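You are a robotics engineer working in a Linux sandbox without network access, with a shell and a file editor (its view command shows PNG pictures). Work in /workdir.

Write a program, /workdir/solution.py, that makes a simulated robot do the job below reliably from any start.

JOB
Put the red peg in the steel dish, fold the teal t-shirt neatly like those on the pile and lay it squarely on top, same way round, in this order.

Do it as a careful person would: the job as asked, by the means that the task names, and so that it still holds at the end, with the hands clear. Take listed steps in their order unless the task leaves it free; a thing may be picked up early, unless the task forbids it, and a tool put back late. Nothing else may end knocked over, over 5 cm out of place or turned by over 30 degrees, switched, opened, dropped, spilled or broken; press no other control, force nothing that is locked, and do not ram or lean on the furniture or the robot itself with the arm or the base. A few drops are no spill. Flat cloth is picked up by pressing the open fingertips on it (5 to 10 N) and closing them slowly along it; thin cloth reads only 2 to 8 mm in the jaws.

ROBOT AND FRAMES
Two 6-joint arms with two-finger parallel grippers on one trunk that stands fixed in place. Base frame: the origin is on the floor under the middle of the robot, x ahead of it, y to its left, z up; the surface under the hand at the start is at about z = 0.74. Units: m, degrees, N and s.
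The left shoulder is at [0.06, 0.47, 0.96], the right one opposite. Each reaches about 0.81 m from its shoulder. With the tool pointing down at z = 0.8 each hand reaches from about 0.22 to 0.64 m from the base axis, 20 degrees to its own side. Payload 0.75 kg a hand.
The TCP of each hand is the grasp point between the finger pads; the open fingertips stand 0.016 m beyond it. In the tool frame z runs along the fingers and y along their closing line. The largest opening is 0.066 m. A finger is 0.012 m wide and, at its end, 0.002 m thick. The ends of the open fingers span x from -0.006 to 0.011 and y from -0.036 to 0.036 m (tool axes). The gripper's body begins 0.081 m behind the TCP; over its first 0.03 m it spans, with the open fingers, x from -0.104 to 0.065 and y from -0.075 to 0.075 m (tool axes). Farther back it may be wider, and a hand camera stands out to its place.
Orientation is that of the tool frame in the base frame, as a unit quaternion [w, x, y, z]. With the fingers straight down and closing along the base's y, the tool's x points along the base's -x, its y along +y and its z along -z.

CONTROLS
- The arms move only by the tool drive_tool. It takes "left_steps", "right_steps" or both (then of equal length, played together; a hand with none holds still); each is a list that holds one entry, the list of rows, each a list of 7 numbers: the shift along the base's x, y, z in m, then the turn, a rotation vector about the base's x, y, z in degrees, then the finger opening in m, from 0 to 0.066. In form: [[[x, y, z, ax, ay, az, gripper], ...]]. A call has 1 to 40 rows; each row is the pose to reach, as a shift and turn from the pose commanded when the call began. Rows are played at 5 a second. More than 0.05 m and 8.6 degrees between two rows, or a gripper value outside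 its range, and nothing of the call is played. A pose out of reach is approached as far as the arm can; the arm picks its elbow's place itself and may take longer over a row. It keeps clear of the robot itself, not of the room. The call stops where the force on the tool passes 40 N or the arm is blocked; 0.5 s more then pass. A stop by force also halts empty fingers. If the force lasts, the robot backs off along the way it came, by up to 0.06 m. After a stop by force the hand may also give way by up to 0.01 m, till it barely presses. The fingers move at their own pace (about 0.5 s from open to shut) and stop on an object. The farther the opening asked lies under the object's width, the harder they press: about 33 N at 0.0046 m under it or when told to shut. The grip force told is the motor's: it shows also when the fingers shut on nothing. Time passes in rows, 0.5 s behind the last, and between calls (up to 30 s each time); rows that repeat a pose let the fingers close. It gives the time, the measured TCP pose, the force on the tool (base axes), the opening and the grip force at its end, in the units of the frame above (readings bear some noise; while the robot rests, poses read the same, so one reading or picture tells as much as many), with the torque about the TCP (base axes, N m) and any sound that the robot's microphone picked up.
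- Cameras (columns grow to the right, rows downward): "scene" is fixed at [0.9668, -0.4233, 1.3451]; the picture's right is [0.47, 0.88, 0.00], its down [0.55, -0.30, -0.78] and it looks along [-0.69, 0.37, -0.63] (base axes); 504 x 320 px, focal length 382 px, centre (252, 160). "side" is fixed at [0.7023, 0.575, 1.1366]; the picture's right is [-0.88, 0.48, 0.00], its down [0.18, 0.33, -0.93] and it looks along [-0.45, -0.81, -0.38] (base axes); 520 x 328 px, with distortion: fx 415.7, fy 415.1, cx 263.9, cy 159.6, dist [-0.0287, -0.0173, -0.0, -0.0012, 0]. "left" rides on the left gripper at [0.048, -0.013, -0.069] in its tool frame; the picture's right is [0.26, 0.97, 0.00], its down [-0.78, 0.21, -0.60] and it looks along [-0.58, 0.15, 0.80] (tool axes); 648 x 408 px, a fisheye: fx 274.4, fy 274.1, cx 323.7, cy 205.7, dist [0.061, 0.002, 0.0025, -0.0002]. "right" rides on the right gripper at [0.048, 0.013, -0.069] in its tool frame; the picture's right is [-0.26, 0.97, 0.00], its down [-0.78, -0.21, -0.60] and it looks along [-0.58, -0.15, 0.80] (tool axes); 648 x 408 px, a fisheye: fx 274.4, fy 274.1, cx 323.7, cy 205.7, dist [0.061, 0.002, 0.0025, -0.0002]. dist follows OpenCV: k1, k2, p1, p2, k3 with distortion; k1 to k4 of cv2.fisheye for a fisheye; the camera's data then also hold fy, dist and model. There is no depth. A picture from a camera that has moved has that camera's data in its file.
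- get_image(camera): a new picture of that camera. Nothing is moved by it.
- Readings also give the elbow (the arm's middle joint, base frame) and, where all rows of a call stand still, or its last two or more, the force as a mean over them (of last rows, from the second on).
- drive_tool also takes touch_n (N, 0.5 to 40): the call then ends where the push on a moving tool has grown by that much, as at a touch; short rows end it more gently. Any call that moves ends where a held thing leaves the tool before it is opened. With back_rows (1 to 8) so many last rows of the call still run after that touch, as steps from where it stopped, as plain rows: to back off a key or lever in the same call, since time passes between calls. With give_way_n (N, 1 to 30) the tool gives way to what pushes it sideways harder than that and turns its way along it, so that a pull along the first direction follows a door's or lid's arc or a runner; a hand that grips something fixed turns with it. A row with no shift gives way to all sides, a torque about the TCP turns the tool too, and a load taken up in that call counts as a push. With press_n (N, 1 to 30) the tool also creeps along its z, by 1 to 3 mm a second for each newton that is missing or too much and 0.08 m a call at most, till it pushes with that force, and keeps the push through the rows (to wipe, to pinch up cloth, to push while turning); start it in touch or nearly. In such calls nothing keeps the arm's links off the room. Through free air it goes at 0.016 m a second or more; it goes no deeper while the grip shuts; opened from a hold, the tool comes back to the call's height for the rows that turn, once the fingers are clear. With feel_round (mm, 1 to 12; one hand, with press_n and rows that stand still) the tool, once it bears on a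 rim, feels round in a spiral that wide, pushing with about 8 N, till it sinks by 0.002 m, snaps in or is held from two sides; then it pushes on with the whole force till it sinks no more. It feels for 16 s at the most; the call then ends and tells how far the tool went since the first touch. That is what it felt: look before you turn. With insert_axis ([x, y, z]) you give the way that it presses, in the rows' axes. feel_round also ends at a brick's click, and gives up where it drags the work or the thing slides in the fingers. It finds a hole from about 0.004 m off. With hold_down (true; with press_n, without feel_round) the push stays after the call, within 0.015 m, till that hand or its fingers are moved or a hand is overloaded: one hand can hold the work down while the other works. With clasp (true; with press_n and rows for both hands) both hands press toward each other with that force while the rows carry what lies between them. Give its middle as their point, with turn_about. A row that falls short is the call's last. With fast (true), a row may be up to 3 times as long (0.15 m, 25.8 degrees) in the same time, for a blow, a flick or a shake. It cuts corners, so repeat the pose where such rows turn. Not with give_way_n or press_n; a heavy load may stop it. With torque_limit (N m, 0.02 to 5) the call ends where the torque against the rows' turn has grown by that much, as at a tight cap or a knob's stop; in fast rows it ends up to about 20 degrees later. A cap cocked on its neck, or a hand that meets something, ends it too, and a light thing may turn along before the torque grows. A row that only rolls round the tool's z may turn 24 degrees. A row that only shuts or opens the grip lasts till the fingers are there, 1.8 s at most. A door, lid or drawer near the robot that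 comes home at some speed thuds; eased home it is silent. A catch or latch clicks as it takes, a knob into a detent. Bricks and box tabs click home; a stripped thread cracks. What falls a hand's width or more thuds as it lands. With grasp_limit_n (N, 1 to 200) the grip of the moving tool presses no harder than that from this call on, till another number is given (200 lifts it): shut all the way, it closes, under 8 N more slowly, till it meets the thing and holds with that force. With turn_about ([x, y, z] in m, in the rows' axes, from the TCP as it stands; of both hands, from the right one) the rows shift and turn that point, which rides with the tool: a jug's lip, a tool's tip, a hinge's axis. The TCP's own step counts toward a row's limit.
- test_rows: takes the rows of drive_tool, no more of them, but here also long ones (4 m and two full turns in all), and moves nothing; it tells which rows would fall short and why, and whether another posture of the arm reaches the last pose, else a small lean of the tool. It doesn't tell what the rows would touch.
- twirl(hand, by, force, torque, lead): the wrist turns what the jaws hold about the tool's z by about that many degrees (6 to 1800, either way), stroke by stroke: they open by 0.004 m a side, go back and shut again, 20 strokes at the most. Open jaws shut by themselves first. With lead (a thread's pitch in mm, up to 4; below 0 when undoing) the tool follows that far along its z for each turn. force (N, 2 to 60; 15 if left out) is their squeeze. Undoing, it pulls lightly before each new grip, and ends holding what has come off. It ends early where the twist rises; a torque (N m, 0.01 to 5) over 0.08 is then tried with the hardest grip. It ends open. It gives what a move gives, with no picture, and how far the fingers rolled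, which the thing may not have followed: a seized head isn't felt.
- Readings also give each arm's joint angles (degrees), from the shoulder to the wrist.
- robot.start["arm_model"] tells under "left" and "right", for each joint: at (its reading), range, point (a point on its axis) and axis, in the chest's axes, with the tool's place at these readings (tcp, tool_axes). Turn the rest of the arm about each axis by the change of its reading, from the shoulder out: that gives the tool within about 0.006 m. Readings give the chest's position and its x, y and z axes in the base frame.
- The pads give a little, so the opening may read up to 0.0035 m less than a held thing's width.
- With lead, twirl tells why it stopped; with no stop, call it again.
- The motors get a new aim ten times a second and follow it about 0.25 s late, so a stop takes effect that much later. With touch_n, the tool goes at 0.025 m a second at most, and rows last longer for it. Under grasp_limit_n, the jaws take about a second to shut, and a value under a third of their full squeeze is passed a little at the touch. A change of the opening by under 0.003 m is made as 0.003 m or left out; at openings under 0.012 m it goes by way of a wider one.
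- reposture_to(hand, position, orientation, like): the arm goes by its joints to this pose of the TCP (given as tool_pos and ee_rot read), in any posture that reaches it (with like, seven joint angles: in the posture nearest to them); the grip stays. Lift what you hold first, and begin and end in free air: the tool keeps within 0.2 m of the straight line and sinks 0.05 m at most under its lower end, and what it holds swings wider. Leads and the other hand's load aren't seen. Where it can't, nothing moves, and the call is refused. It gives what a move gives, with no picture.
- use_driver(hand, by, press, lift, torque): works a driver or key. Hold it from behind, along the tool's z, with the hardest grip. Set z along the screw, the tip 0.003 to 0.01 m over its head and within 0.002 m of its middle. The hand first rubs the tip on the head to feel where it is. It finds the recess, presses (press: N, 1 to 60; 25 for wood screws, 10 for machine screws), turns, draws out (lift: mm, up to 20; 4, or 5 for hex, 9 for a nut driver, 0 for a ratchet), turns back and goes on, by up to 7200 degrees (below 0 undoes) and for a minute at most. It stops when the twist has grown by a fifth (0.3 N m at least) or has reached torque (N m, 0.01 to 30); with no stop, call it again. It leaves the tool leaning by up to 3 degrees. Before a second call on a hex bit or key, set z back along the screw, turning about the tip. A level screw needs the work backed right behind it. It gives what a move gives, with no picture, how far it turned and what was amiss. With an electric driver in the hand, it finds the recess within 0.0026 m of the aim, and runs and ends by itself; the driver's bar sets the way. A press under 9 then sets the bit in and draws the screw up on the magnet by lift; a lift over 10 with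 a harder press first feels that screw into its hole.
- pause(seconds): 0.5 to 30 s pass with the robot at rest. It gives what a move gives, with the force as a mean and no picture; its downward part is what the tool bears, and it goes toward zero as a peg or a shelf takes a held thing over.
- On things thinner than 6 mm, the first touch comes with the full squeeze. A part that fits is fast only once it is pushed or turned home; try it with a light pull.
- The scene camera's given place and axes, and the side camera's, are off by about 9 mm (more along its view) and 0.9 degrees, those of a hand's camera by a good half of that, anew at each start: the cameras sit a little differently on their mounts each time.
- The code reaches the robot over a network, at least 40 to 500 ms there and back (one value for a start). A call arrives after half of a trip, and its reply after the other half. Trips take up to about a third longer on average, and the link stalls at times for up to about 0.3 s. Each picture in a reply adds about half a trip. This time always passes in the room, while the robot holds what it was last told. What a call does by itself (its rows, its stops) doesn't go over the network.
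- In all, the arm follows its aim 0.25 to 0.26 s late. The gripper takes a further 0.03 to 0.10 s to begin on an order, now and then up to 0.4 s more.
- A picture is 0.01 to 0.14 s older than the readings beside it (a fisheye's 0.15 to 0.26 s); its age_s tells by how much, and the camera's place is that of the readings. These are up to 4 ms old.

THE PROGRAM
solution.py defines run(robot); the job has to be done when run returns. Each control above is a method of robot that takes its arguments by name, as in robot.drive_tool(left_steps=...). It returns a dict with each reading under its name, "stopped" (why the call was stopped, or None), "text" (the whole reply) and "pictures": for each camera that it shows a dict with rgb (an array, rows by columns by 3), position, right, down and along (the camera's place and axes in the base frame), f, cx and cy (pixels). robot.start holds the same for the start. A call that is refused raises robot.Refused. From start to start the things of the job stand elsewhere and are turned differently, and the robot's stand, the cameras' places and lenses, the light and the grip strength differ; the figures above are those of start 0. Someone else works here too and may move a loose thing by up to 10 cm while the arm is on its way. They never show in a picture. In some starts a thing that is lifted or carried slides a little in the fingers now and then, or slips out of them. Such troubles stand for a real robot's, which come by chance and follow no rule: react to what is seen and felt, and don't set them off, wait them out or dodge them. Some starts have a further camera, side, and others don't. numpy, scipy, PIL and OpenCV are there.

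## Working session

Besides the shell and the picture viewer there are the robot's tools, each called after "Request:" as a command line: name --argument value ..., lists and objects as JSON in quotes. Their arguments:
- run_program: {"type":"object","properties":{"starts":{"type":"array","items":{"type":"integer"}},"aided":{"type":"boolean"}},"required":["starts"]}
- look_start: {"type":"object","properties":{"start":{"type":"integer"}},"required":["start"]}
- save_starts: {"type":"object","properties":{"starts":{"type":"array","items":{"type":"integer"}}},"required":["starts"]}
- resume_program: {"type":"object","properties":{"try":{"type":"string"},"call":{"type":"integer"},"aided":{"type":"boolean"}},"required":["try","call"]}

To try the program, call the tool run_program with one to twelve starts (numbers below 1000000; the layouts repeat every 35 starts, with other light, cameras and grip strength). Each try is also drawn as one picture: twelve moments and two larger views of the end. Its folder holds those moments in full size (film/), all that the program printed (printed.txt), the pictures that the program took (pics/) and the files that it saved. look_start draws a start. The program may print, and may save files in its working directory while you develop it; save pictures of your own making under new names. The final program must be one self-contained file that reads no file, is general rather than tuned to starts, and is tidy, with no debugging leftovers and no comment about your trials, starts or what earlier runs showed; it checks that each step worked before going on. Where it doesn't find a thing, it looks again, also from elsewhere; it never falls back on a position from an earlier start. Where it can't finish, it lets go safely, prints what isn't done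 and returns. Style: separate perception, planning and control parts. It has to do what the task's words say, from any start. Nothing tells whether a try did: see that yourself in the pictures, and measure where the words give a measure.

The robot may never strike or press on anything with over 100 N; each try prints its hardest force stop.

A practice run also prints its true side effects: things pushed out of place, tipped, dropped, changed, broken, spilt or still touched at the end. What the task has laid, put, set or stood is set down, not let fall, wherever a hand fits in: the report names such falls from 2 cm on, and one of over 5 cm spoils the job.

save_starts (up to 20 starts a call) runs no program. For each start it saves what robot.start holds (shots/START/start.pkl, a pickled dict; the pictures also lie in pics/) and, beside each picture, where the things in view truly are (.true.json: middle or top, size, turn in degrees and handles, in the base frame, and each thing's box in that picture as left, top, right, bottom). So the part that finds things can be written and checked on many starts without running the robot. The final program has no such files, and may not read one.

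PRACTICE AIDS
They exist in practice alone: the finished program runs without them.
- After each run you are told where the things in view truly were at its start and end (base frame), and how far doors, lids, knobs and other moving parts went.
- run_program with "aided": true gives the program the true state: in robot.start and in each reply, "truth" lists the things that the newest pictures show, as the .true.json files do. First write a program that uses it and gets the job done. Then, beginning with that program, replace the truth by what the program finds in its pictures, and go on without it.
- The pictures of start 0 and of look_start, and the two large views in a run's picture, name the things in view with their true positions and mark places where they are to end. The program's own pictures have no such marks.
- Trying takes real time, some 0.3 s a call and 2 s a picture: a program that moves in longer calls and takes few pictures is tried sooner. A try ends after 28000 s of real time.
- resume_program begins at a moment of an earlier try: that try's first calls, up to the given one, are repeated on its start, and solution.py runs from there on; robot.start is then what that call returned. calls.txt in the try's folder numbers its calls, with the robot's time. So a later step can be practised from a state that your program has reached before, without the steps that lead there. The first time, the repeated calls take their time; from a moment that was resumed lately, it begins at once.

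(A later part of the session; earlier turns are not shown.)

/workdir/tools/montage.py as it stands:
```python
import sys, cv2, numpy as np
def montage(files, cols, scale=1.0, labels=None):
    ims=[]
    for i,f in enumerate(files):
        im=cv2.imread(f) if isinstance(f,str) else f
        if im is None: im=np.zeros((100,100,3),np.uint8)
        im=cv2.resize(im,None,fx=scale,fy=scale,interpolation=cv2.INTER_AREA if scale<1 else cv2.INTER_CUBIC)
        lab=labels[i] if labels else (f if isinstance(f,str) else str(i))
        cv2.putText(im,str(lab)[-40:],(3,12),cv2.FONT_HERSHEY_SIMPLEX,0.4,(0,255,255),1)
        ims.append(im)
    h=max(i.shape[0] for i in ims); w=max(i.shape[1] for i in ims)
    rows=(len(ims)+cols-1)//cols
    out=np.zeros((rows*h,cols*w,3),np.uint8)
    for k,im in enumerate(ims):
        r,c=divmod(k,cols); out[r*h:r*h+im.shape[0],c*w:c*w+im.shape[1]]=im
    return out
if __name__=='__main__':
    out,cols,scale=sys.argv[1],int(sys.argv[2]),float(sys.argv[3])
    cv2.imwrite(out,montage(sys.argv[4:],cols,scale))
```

View /workdir/viz/m1.png

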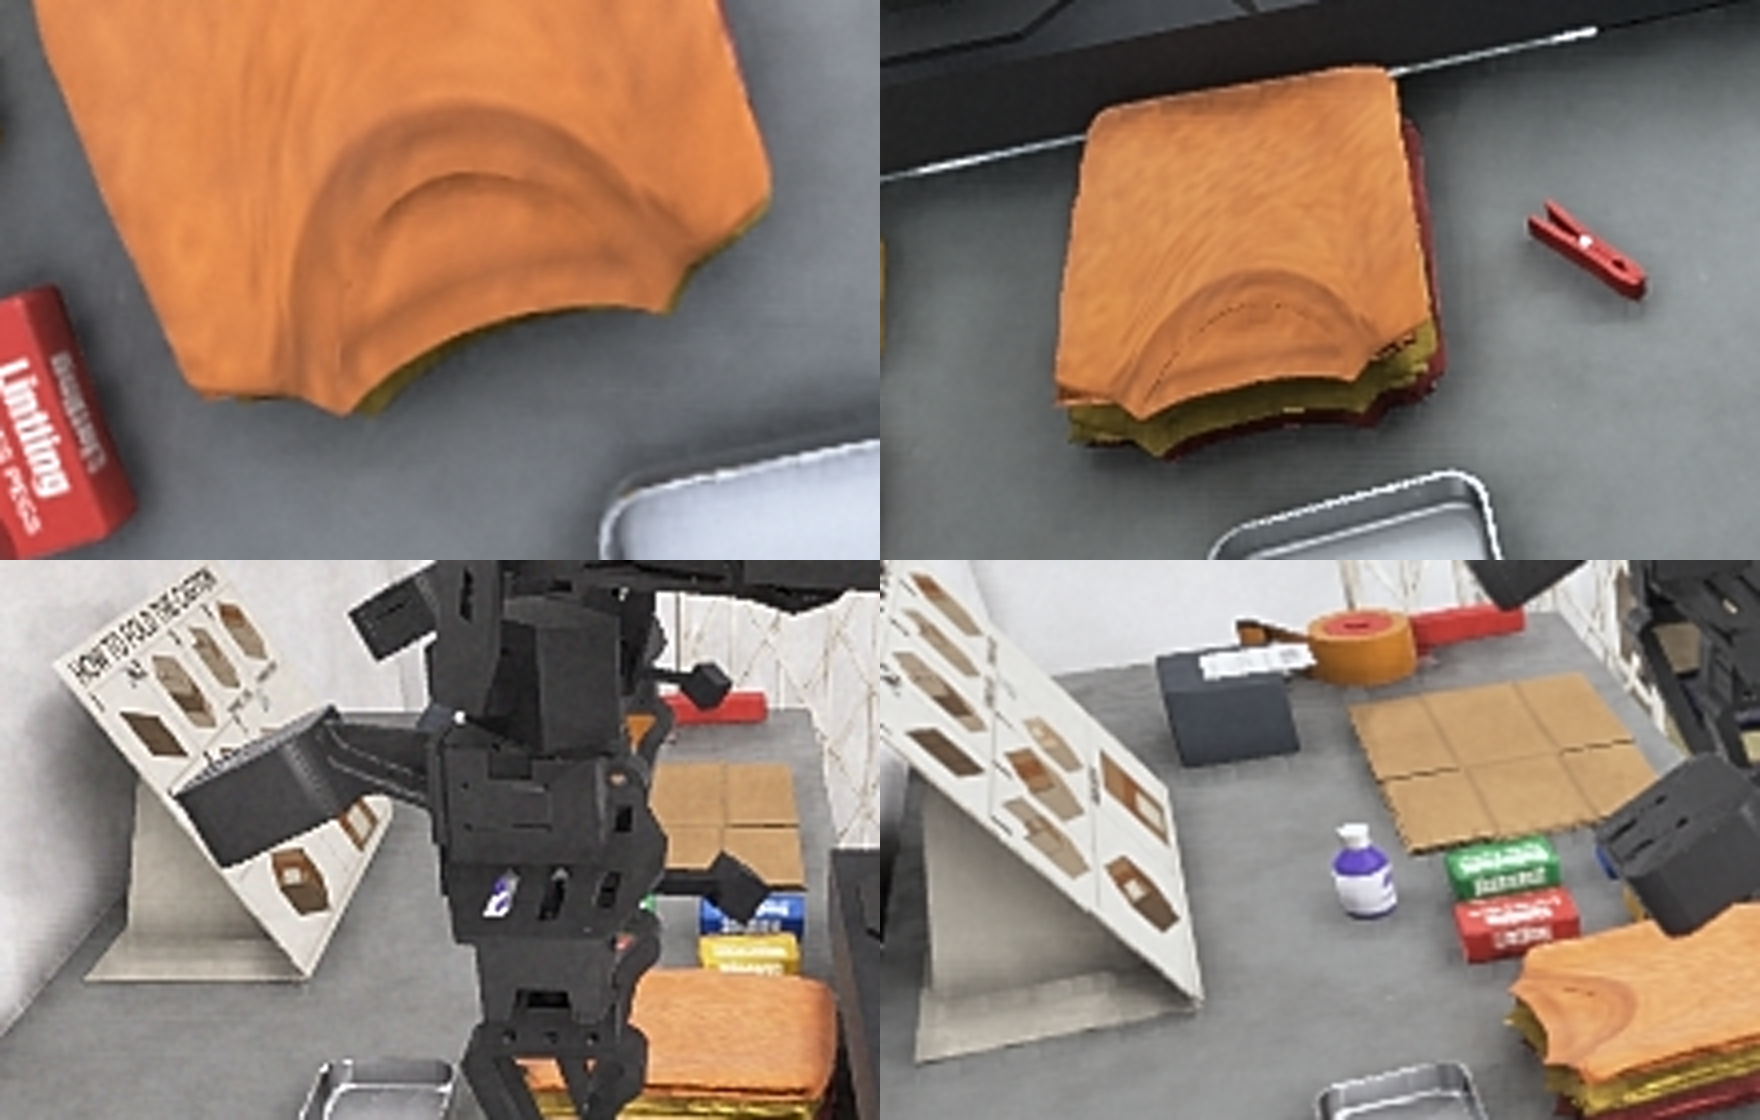

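```bash
cd /workdir; cat > tools/geo.py <<'E'
import numpy as np, cv2, json
def load_pic(png):
    d=json.load(open(png[:-4]+'.json'))
    for k in ('position','right','down','along'): d[k]=np.array(d[k],float)
    d['rgb']=cv2.imread(png)[:,:,::-1].copy()
    return d
def project(p,P):
    P=np.asarray(P,float)
    q=P-p['position']
    x,y,z=q@p['right'],q@p['down'],q@p['along']
    fx=p['f']; fy=p.get('fy',fx)
    if p.get('model')=='fisheye':
        r=np.hypot(x,y); th=np.arctan2(r,z); k=p['dist']
        td=th*(1+k[0]*th**2+k[1]*th**4+k[2]*th**6+k[3]*th**8)
        s=td/np.maximum(r,1e-9); u=x*s; v=y*s
    else:
        z=np.where(z>1e-3,z,1e-3)
        u=x/z; v=y/z
        if 'dist' in p:
            k1,k2,p1,p2,k3=p['dist']; r2=np.minimum(u*u+v*v,1.5)
            s=1+k1*r2+k2*r2**2+k3*r2**3
            u,v=u*s+2*p1*u*v+p2*(r2+2*u*u), v*s+p1*(r2+2*v*v)+2*p2*u*v
    return np.stack([u*fx+p['cx'],v*fy+p['cy']],-1)
def topview(p,z=0.742,x0=0.1,x1=0.85,y0=-0.65,y1=0.55,res=0.001):
    xs=np.arange(x1,x0,-res); ys=np.arange(y1,y0,-res)
    X,Y=np.meshgrid(xs,ys,indexing='ij')
    uv=project(p,np.stack([X,Y,np.full_like(X,z)],-1)).astype(np.float32)
    return cv2.remap(p['rgb'],uv[...,0],uv[...,1],cv2.INTER_CUBIC)
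E
python3 - <<'E'
import sys; sys.path.insert(0,'tools')
from geo import *
a=topview(load_pic('shots/9/pics/000_scene.png'))
b=topview(load_pic('shots/9/pics/000_left.png'))
cv2.imwrite('viz/m1.png',np.vstack([a,b])[:,:,::-1])
E
```

```text
(no output)
```

View /workdir/viz/m1.png

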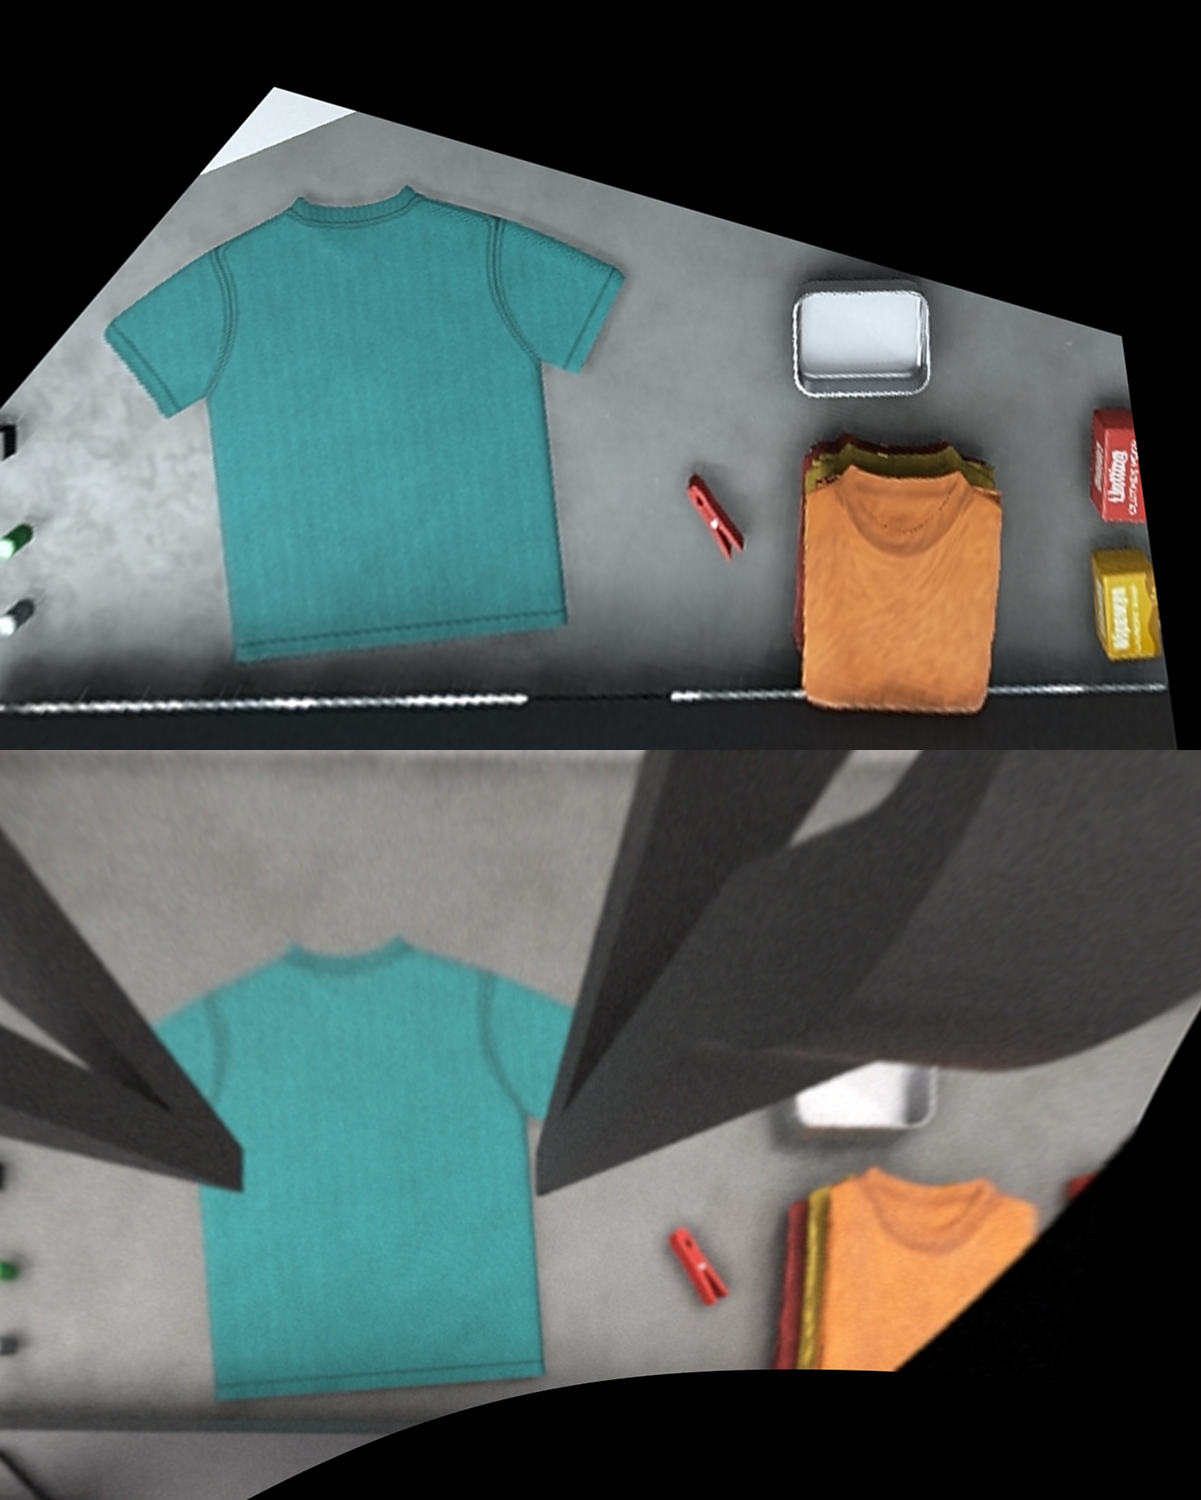

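```bash
cd /workdir; mkdir -p dev; cat > dev/lib0.py <<'E'
import numpy as np, cv2, time
from scipy.spatial.transform import Rotation as Rot

R0=np.diag([-1.,1.,-1.])
def tool_rot(yaw,tilt=0.0,roll=0.0):
    return Rot.from_euler('ZYX',[yaw,-tilt,roll],degrees=True).as_matrix()@R0
def q2m(q): return Rot.from_quat([q[1],q[2],q[3],q[0]]).as_matrix()
def rv(R): return Rot.from_matrix(R).as_rotvec(degrees=True)
def vr(v): return Rot.from_rotvec(v,degrees=True).as_matrix()

class Ctl:
    def __init__(s,robot):
        s.robot=robot; s.r=robot.start
        s.cmd={h:s.pose(h) for h in ('left','right')}
        s.grip={h:min(0.066,s.r[h+'_width']) for h in ('left','right')}
    def pose(s,h): return np.array(s.r[h+'_tool_pos'],float),q2m(s.r[h+'_ee_rot'])
    def play(s,paths,**kw):
        n=max(len(p) for p in paths.values())
        for i in range(0,n,40):
            args={}; last={}
            for h,p in paths.items():
                p=p+[p[-1]]*(n-len(p)); p0,Rc=s.cmd[h]
                args[h+'_steps']=[[[*map(float,q-p0),*map(float,rv(R@Rc.T)),float(g)] for q,R,g in p[i:i+40]]]
                last[h]=p[i:i+40][-1]
            t=time.time()
            s.r=s.robot.drive_tool(**args,**kw)
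            for h,(q,R,g) in last.items():
                s.cmd[h]=(np.array(q),R); s.grip[h]=g
                m,Rm=s.pose(h)
                print(f"  t={s.r['clock']:.1f} {h} cmd {np.round(q,4)} at {m} dR {np.round(rv(Rm@R.T),1)} F {s.r[h+'_wrist_force']} w {s.r[h+'_width']} stop {s.r['stopped']} {kw} rt {time.time()-t:.1f} pics {list(s.r.get('pictures',{}))}")
            if s.r['stopped']:
                print(s.r['text']); break
        return s.r
    def line(s,h,p,R=None,g=None,step=0.04,turn=8.0,n=1,start=None):
        p0,Rc,g0=start or (*s.cmd[h],s.grip[h])
        p=np.array(p,float); R=Rc if R is None else R; g=g0 if g is None else g
        v=rv(R@Rc.T); n=max(n,int(np.ceil(np.linalg.norm(p-p0)/step)),int(np.ceil(np.linalg.norm(v)/turn)))
        return [(p0+(p-p0)*k/n,vr(v*k/n)@Rc,g0+(g-g0)*k/n) for k in range(1,n+1)]
    def move(s,h,p,R=None,g=None,step=0.04,n=1,**kw):
        return s.play({h:s.line(h,p,R,g,step,n=n)},**kw)
    def look(s,cam):
        t=time.time(); r=s.robot.get_image(camera=cam); print('  pic',cam,'rt %.1f'%(time.time()-t)); s.last=r
        return r['pictures'][cam]
def truth(r,name):
    for t in r.get('truth',[]) if isinstance(r.get('truth'),list) else r['truth']['things']:
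        if t['name']==name: return t
E
cat > dev/e1.py <<'E'
def run(robot):
    c=Ctl(robot)
    print(type(robot.start['truth']), robot.start['truth'])
    print([a for a in dir(robot) if not a.startswith('_')])
    sh=truth(robot.start,'teal t-shirt'); oc=np.array(sh['own_corners'])
    hem=(oc[0]+oc[1])/2; u=np.array(sh['neck'])-hem; u[2]=0; u/=np.linalg.norm(u); v=np.array([-u[1],u[0],0])
    ang=np.degrees(np.arctan2(u[1],u[0]))
    p=hem+u*0.2+v*0.135
    c.move('left',[p[0],p[1],0.80],tool_rot(ang),0.04)
    print(c.r['text'])
    c.look('left')
    c.move('left',[p[0],p[1],0.745],step=0.005,touch_n=4)
    print(c.r['text'])
    c.cmd['left']=c.pose('left')
    c.move('left',c.cmd['left'][0],n=5,press_n=7)
    print(c.r['text'])
    c.look('left')
    c.move('left',c.cmd['left'][0],g=0.0,n=10,press_n=7)
    print(c.r['text'])
    c.look('left')
    c.move('left',c.cmd['left'][0]+[0,0,0.05],step=0.02)
    print(c.r['text'])
    c.look('left');c.look('side');c.look('scene')
    print(truth(c.last,'teal t-shirt'))
    c.move('left',c.cmd['left'][0]+[0,0,0.15],step=0.02)
    c.look('left');c.look('side');c.look('scene')
    print(truth(c.last,'teal t-shirt'))
E
cat dev/lib0.py dev/e1.py > solution.py
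```

```text
(no output)
```

Request:
run_program --starts '[0]' --aided true

```text
start 0: the program ran to its end; ended at 24 s after 15 calls; force stops 0; side effects: child tee is still touched; picture: runs/003_start0/film.png
truly, at the start (base frame, m): red peg middle [0.318, -0.205, 0.748], turned -177.0 degrees; tee dish top [0.56, -0.35, 0.744], turned -90.0 degrees; teal t-shirt middle [0.492, 0.151, 0.742], its own corners (two of the hem, then the upper outer ends) [[0.312, -0.07, 0.742], [0.225, 0.252, 0.742], [0.537, 0.425, 0.743], [0.668, -0.062, 0.743]], the middle of its top edge [0.688, 0.204, 0.742], 100% lying open; folded orange t-shirt middle [0.345, -0.433, 0.792], turned -87.0 degrees; folded yellow t-shirt middle [0.358, -0.431, 0.771], turned -86.0 degrees; steel dish middle [0.56, -0.35, 0.754], turned -90.0 degrees; folded red t-shirt middle [0.351, -0.428, 0.75], turned -89.0 degrees; red peg box middle [0.43, -0.605, 0.755], turned -3.0 degrees; yellow laundry soap middle [0.295, -0.605, 0.755], turned 3.0 degrees; green starch box middle [0.42, -0.7, 0.756], turned 1.0 degrees; purple whitener bottle middle [0.53, -0.71, 0.775], turned -90.0 degrees
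truly, at the end (base frame, m): red peg middle [0.318, -0.205, 0.748], turned -177.0 degrees; tee dish top [0.56, -0.35, 0.744], turned -90.0 degrees; teal t-shirt middle [0.458, 0.212, 0.789], its own corners (two of the hem, then the upper outer ends) [[0.269, 0.087, 0.742], [0.418, 0.28, 0.758], [0.422, 0.255, 0.764], [0.63, 0.042, 0.742]], the middle of its top edge [0.587, 0.305, 0.742], 61% lying open; folded orange t-shirt middle [0.345, -0.433, 0.792], turned -87.0 degrees; green key cap middle [0.37, 0.485, 0.75], turned 180.0 degrees; folded yellow t-shirt middle [0.358, -0.431, 0.771], turned -86.0 degrees; steel dish middle [0.56, -0.35, 0.754], turned -90.0 degrees; silver key cap middle [0.295, 0.485, 0.75], turned 180.0 degrees; folded red t-shirt middle [0.351, -0.428, 0.75], turned -89.0 degrees; black display block middle [0.465, 0.54, 0.746], turned -90.0 degrees; silver key cap middle [0.37, 0.54, 0.75], turned 180.0 degrees; silver key cap middle [0.295, 0.54, 0.75], turned 180.0 degrees; red peg box middle [0.43, -0.605, 0.755], turned -3.0 degrees; silver key cap middle [0.37, 0.595, 0.75], turned 180.0 degrees; red key cap middle [0.295, 0.595, 0.75], turned 180.0 degrees; yellow laundry soap middle [0.295, -0.605, 0.755], turned 3.0 degrees
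eft_joint angles: [28.3, 32.7, 0.0, 105.2, 0.4, 39.8, 42.9]
left_elbow: [0.2469, 0.3702, 1.1801]
right_tool_pos: [0.4562, -0.3623, 1.0394]
right_ee_rot: [-0.005, 0.0, 1.0, -0.003]
right_wrist_force: [3.9, 0.9, 2.1]
right_mean force: [4.13, 1.13, 2.46]
right_wrist_torque: [-0.08, 0.27, -0.03]
right_width: 0.066
right_gripper_force: 0.0
right_joint angles: [15.3, 10.4, 0.0, 80.5, -0.1, 89.7, 15.2]
right_elbow: [0.1691, -0.4398, 1.2439]
left joints allow a turn about the tool's z of: [210.0, -130.0]
chest position: [-0.0003, -0.0, 0.9601]
chest axes: [[1.0, 0.0, 0.0002], [0.0, 1.0, 0.0001], [-0.0002, -0.0001, 1.0]]
  pic left rt 4.9
  t=16.7 left cmd [0.4255 0.2729 0.808 ] at [0.4217 0.2745 0.7863] dR [ 0.5  1.1 -0. ] F [-0.4, -1.0, -8.6] w 0.0031 stop None {} rt 12.0 pics []
clock: 16.7
left_tool_pos: [0.4217, 0.2745, 0.7863]
left_ee_rot: [-0.004, -0.13, 0.992, 0.0]
left_wrist_force: [-0.4, -1.0, -8.6]
left_wrist_torque: [-0.18, -0.34, 0.03]
left_width: 0.0031
left_gripper_force: 32.9
left_joint angles: [28.3, 28.8, 0.0, 105.2, 0.4, 46.5, 42.9]
left_elbow: [0.2331, 0.3769, 1.1939]
right_tool_pos: [0.4562, -0.3623, 1.0394]
right_ee_rot: [-0.005, 0.0, 1.0, -0.003]
right_wrist_force: [2.3, 1.0, 1.5]
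right_wrist_torque: [-0.07, 0.22, 0.02]
right_width: 0.066
right_gripper_force: 0.1
right_joint angles: [15.3, 10.4, 0.0, 80.6, -0.1, 89.7, 15.2]
right_elbow: [0.1691, -0.4398, 1.2439]
left joints allow a turn about the tool's z of: [210.0, -130.0]
chest position: [-0.0002, 0.0001, 0.9601]
chest axes: [[1.0, 0.0, 0.0], [0.0, 1.0, 0.0], [0.0, 0.0, 1.0]]
  pic left rt 6.1
  pic side rt 6.7
  pic scene rt 5.8
{'name': 'teal t-shirt', 'centre': [0.483, 0.167, 0.745], 'corners': [[0.309, -0.05, 0.742], [0.658, -0.044, 0.742], [0.508, 0.425, 0.742], [0.231, 0.274, 0.742]], 'top_z': 0.783, 'own_corners': [[0.309, -0.05, 0.742], [0.231, 0.274, 0.742], [0.508, 0.425, 0.742], [0.658, -0.044, 0.742]], 'lies_open': 1.0, 'neck': [0.676, 0.223, 0.742]}
  t=21.3 left cmd [0.4255 0.2729 0.958 ] at [0.4267 0.2719 0.9349] dR [ 0.5  1.2 -0. ] F [-0.1, -0.1, -8.8] w 0.0031 stop None {} rt 16.2 pics []
  pic left rt 3.9
  pic side rt 5.1
  pic scene rt 4.5
{'name': 'teal t-shirt', 'centre': [0.458, 0.212, 0.789], 'corners': [[0.625, 0.03, 0.743], [0.573, 0.361, 0.742], [0.312, 0.283, 0.753], [0.269, 0.087, 0.742]], 'top_z': 0.931, 'own_corners': [[0.269, 0.087, 0.742], [0.417, 0.283, 0.758], [0.422, 0.258, 0.763], [0.63, 0.042, 0.742]], 'lies_open': 0.61, 'neck': [0.587, 0.305, 0.742]}
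```

```bash
cd /workdir; ls runs/003_start0 runs/003_start0/*/; cat runs/003_start0/calls.txt | cut -c1-200; grep -v -E "^(right_|chest|left_elbow|left_wrist_torque)" runs/003_start0/printed.txt | cut -c1-260 | head -80
```

```text
runs/003_start0:
calls.txt
film
film.png
pics
printed.txt
solution.py

runs/003_start0/film/:
00_0s.png
01_0s.png
02_7s.png
03_7s.png
04_14s.png
05_14s.png
06_19s.png
07_19s.png
08_23s.png
09_23s.png
10_24s.png
11_24s.png

runs/003_start0/pics/:
000_left.json
000_left.png
000_right.json
000_right.png
000_scene.json
000_scene.png
000_side.json
000_side.png
002_left.json
002_left.png
006_left.json
006_left.png
009_left.json
009_left.png
011_left.json
011_left.png
012_side.json
012_side.png
013_scene.json
013_scene.png
015_left.json
015_left.png
016_side.json
016_side.png
017_scene.json
017_scene.png
1 2.4 s drive_tool
2 2.9 s get_image
3 6.8 s drive_tool
4 8.8 s drive_tool
5 9.2 s get_image
6 14.4 s drive_tool
7 14.9 s get_image
8 16.7 s drive_tool
9 17.1 s get_image
10 17.8 s get_image
11 18.5 s get_image
12 21.3 s drive_tool
13 21.7 s get_image
14 22.4 s get_image
15 23.1 s get_image
<class 'list'> [{'name': 'red peg', 'centre': [0.318, -0.205, 0.748], 'size': [0.08, 0.017, 0.016], 'yaw': -177.0, 'tilt': 0, 'foot_top_z': [0.74, 0.756]}, {'name': 'tee dish', 'top': [0.56, -0.35, 0.744], 'size': [0.124, 0.094], 'yaw': -90.0}, {'name': 'teal 
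['Refused', 'start']
  t=2.4 left cmd [0.4265 0.2734 0.8   ] at [0.4253 0.272  0.8093] dR [-0.6 -0.7 -0.1] F [1.0, -1.6, 4.8] w 0.0401 stop None {} rt 1.8 pics []
clock: 2.4
left_tool_pos: [0.4253, 0.272, 0.8093]
left_ee_rot: [0.005, -0.13, 0.991, -0.006]
left_wrist_force: [1.0, -1.6, 4.8]
left_width: 0.0401
left_gripper_force: 0.0
left_joint angles: [28.3, 25.8, 0.0, 104.7, 0.3, 48.6, 43.0]
left joints allow a turn about the tool's z of: [210.0, -130.0]
  pic left rt 1.9
  t=6.8 left cmd [0.4265 0.2734 0.745 ] at [0.4255 0.2729 0.758 ] dR [-0.6 -0.7 -0.1] F [-2.9, 1.5, 0.6] w 0.0401 stop stopped in row 12 (left hand): the force on the tool changed by as much as was asked; the commanded pose now lies on the row's line, as far a
clock: 6.8
left_tool_pos: [0.4255, 0.2729, 0.758]
left_ee_rot: [0.005, -0.13, 0.992, -0.006]
left_wrist_force: [-2.9, 1.5, 0.6]
left_width: 0.0401
left_gripper_force: 0.1
left_joint angles: [28.3, 32.5, 0.0, 105.5, 0.3, 41.1, 42.9]
left joints allow a turn about the tool's z of: [210.0, -130.0]
stopped in row 12 (left hand): the force on the tool changed by as much as was asked; the commanded pose now lies on the row's line, as far along as the tool got
clock: 6.8
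left_tool_pos: [0.4255, 0.2729, 0.758]
left_ee_rot: [0.005, -0.13, 0.992, -0.006]
left_wrist_force: [-2.9, 1.5, 0.6]
left_width: 0.0401
left_gripper_force: 0.1
left_joint angles: [28.3, 32.5, 0.0, 105.5, 0.3, 41.1, 42.9]
left joints allow a turn about the tool's z of: [210.0, -130.0]
stopped in row 12 (left hand): the force on the tool changed by as much as was asked; the commanded pose now lies on the row's line, as far along as the tool got
  t=8.8 left cmd [0.4255 0.2729 0.758 ] at [0.4282 0.2714 0.7578] dR [-0.4 -0.7 -0.1] F [-10.1, 5.2, 14.4] w 0.0401 stop None {'press_n': 7} rt 16.4 pics []
clock: 8.8
left_tool_pos: [0.4282, 0.2714, 0.7578]
left_ee_rot: [0.011, -0.129, 0.991, -0.01]
left_wrist_force: [-10.1, 5.2, 14.4]
left_mean force: [-6.92, 3.94, 10.59]
left_width: 0.0401
left_gripper_force: 0.2
left_joint angles: [28.3, 32.6, 0.0, 105.4, 0.3, 40.4, 42.9]
left joints allow a turn about the tool's z of: [210.0, -130.0]
  pic left rt 5.9
  t=14.4 left cmd [0.4255 0.2729 0.758 ] at [0.4307 0.27   0.758 ] dR [-0.6 -1.4  0. ] F [-7.9, 3.4, 11.4] w 0.0031 stop None {'press_n': 7} rt 38.3 pics []
clock: 14.4
left_tool_pos: [0.4307, 0.27, 0.758]
left_ee_rot: [0.016, -0.13, 0.991, -0.013]
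left_wrist_force: [-7.9, 3.4, 11.4]
left_mean force: [-4.14, 2.15, 11.84]
left_width: 0.0031
left_gripper_force: 33.3
left_joint angles: [28.3, 32.7, 0.0, 105.2, 0.4, 39.8, 42.9]
left joints allow a turn about the tool's z of: [210.0, -130.0]
  pic left rt 4.9
  t=16.7 left cmd [0.4255 0.2729 0.808 ] at [0.4217 0.2745 0.7863] dR [ 0.5  1.1 -0. ] F [-0.4, -1.0, -8.6] w 0.0031 stop None {} rt 12.0 pics []
clock: 16.7
left_tool_pos: [0.4217, 0.2745, 0.7863]
left_ee_rot: [-0.004, -0.13, 0.992, 0.0]
left_wrist_force: [-0.4, -1.0, -8.6]
left_width: 0.0031
left_gripper_force: 32.9
left_joint angles: [28.3, 28.8, 0.0, 105.2, 0.4, 46.5, 42.9]
left joints allow a turn about the tool's z of: [210.0, -130.0]
  pic left rt 6.1
  pic side rt 6.7
  pic scene rt 5.8
{'name': 'teal t-shirt', 'centre': [0.483, 0.167, 0.745], 'corners': [[0.309, -0.05, 0.742], [0.658, -0.044, 0.742], [0.508, 0.425, 0.742], [0.231, 0.274, 0.742]], 'top_z': 0.783, 'own_corners': [[0.309, -0.05, 0.742], [0.231, 0.274, 0.742], [0.508, 0.425, 0.7
  t=21.3 left cmd [0.4255 0.2729 0.958 ] at [0.4267 0.2719 0.9349] dR [ 0.5  1.2 -0. ] F [-0.1, -0.1, -8.8] w 0.0031 stop None {} rt 16.2 pics []
  pic left rt 3.9
  pic side rt 5.1
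  pic scene rt 4.5
{'name': 'teal t-shirt', 'centre': [0.458, 0.212, 0.789], 'corners': [[0.625, 0.03, 0.743], [0.573, 0.361, 0.742], [0.312, 0.283, 0.753], [0.269, 0.087, 0.742]], 'top_z': 0.931, 'own_corners': [[0.269, 0.087, 0.742], [0.417, 0.283, 0.758], [0.422, 0.258, 0.763
```

View /workdir/runs/003_start0/film.png

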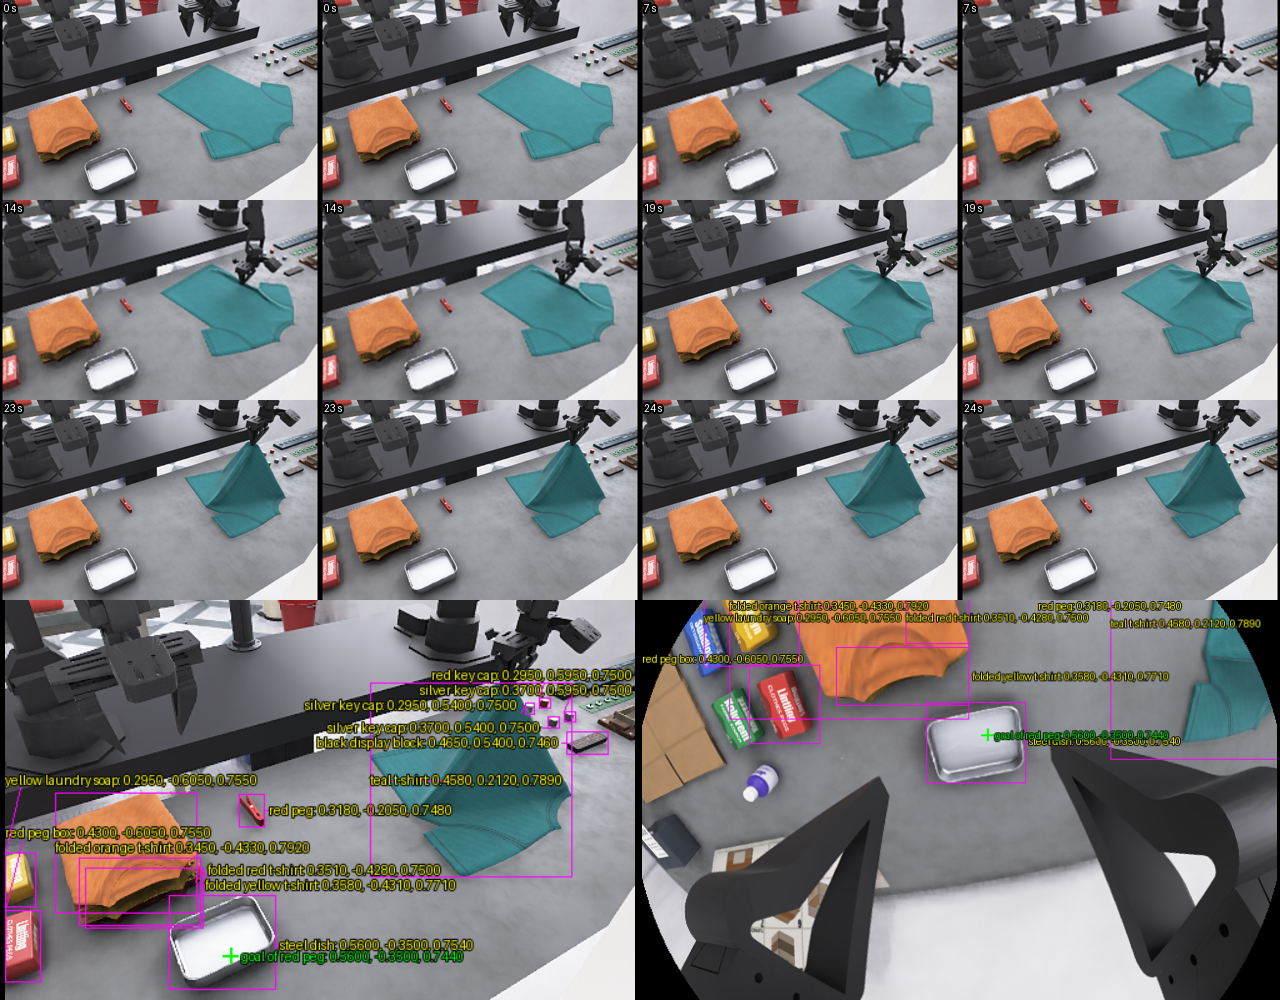

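```bash
cd /workdir; P=runs/003_start0/pics; python3 tools/montage.py viz/m1.png 3 1 $P/002_left.png $P/006_left.png $P/009_left.png $P/011_left.png $P/012_side.png $P/016_side.png
```

```text
(no output)
```

View /workdir/viz/m1.png

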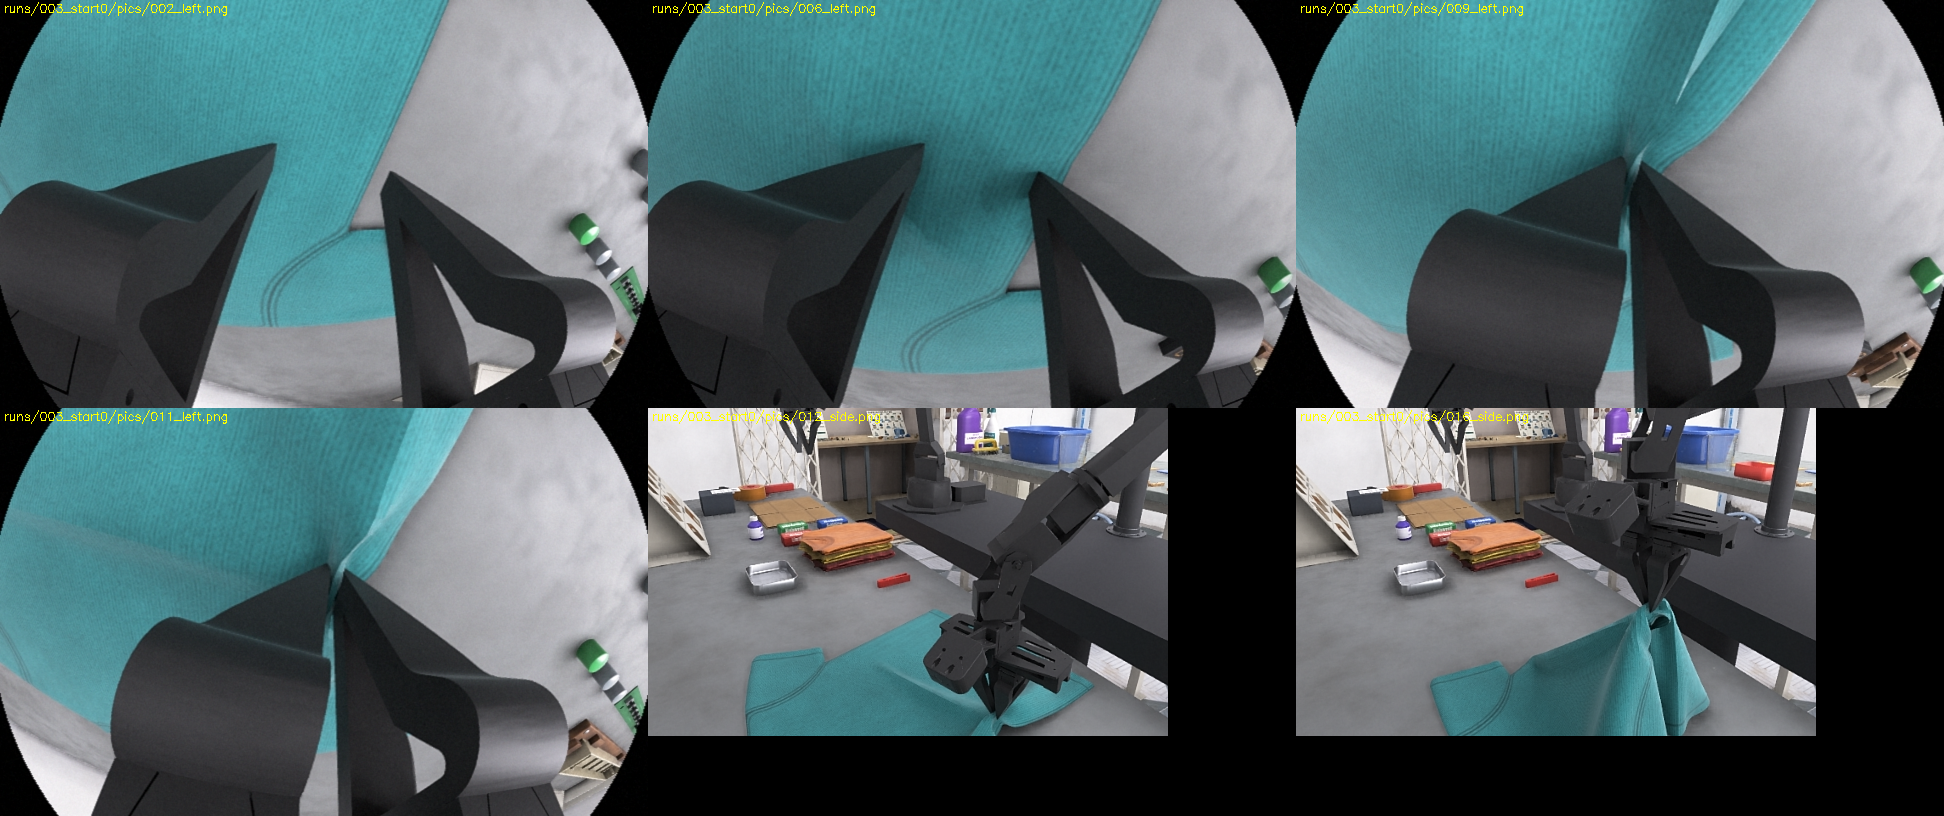

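```bash
cd /workdir; which gcc g++ cc clang; python3 -c "import numba" ; cat > dev/e2.py <<'E'
import pickle
def run(robot):
    c=Ctl(robot); log=[]
    def rec(h,pic=True):
        d={k:v for k,v in c.r.items() if k not in('pictures','text')}
        d['cmd']=dict(c.cmd); d['hand']=h
        if pic: d['pic']=c.look(h)
        log.append(d)
    print(robot.test_rows(left_steps=[[[0.5,0,0,0,0,0,0.066]]]))
    L=[((0.35,0.15,1.0),0,0),((0.45,0.2,0.92),0,10),((0.3,0.3,0.9),-30,0),((0.3,0.05,0.88),0,0),((0.5,0.1,0.86),-30,25),((0.62,0.15,0.82),0,35),((0.45,0.3,0.84),-90,0),((0.3,0.15,0.86),60,0),((0.42,0.1,0.95),-90,20),((0.3,0.33,1.0),0,0)]
    Rr=[((0.35,-0.15,1.0),0,0),((0.4,-0.05,0.92),30,20),((0.3,-0.05,0.88),0,0),((0.5,-0.1,0.86),30,25),((0.58,-0.15,0.84),0,30),((0.35,-0.15,0.86),90,0),((0.35,0.0,0.95),90,30),((0.35,-0.4,0.95),0,0),((0.45,-0.3,0.9),-60,0),((0.3,-0.3,1.0),0,0)]
    for h,P in(('left',L),('right',Rr)):
        for p,y,t in P:
            c.move(h,p,tool_rot(y,t),0.066); rec(h)
        p0=c.cmd[h][0].copy()
        for d in ((0.02,0,0),(0.04,0,0),(0.03,0,0),(0.02,0,0),(0,0,0),(0,0.01,0),(0,0.03,0),(0,0.02,0),(0,0,0),(0,0,-0.01),(0,0,-0.04),(0,0,-0.03),(0,0,-0.02),(0,0,0)):
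            c.move(h,p0+d); rec(h,False)
    print(list(c.r)); 
    pickle.dump((log,{k:v for k,v in robot.start.items()}),open('log.pkl','wb'))
E
cat dev/lib0.py dev/e2.py > solution.py
```

```text
which: no gcc in (/usr/local/sbin:/usr/local/bin:/usr/sbin:/usr/bin:/sbin:/bin)
which: no g++ in (/usr/local/sbin:/usr/local/bin:/usr/sbin:/usr/bin:/sbin:/bin)
which: no cc in (/usr/local/sbin:/usr/local/bin:/usr/sbin:/usr/bin:/sbin:/bin)
which: no clang in (/usr/local/sbin:/usr/local/bin:/usr/sbin:/usr/bin:/sbin:/bin)
Traceback (most recent call last):
  File "<string>", line 1, in <module>
    import numba
ModuleNotFoundError: No module named 'numba'
```

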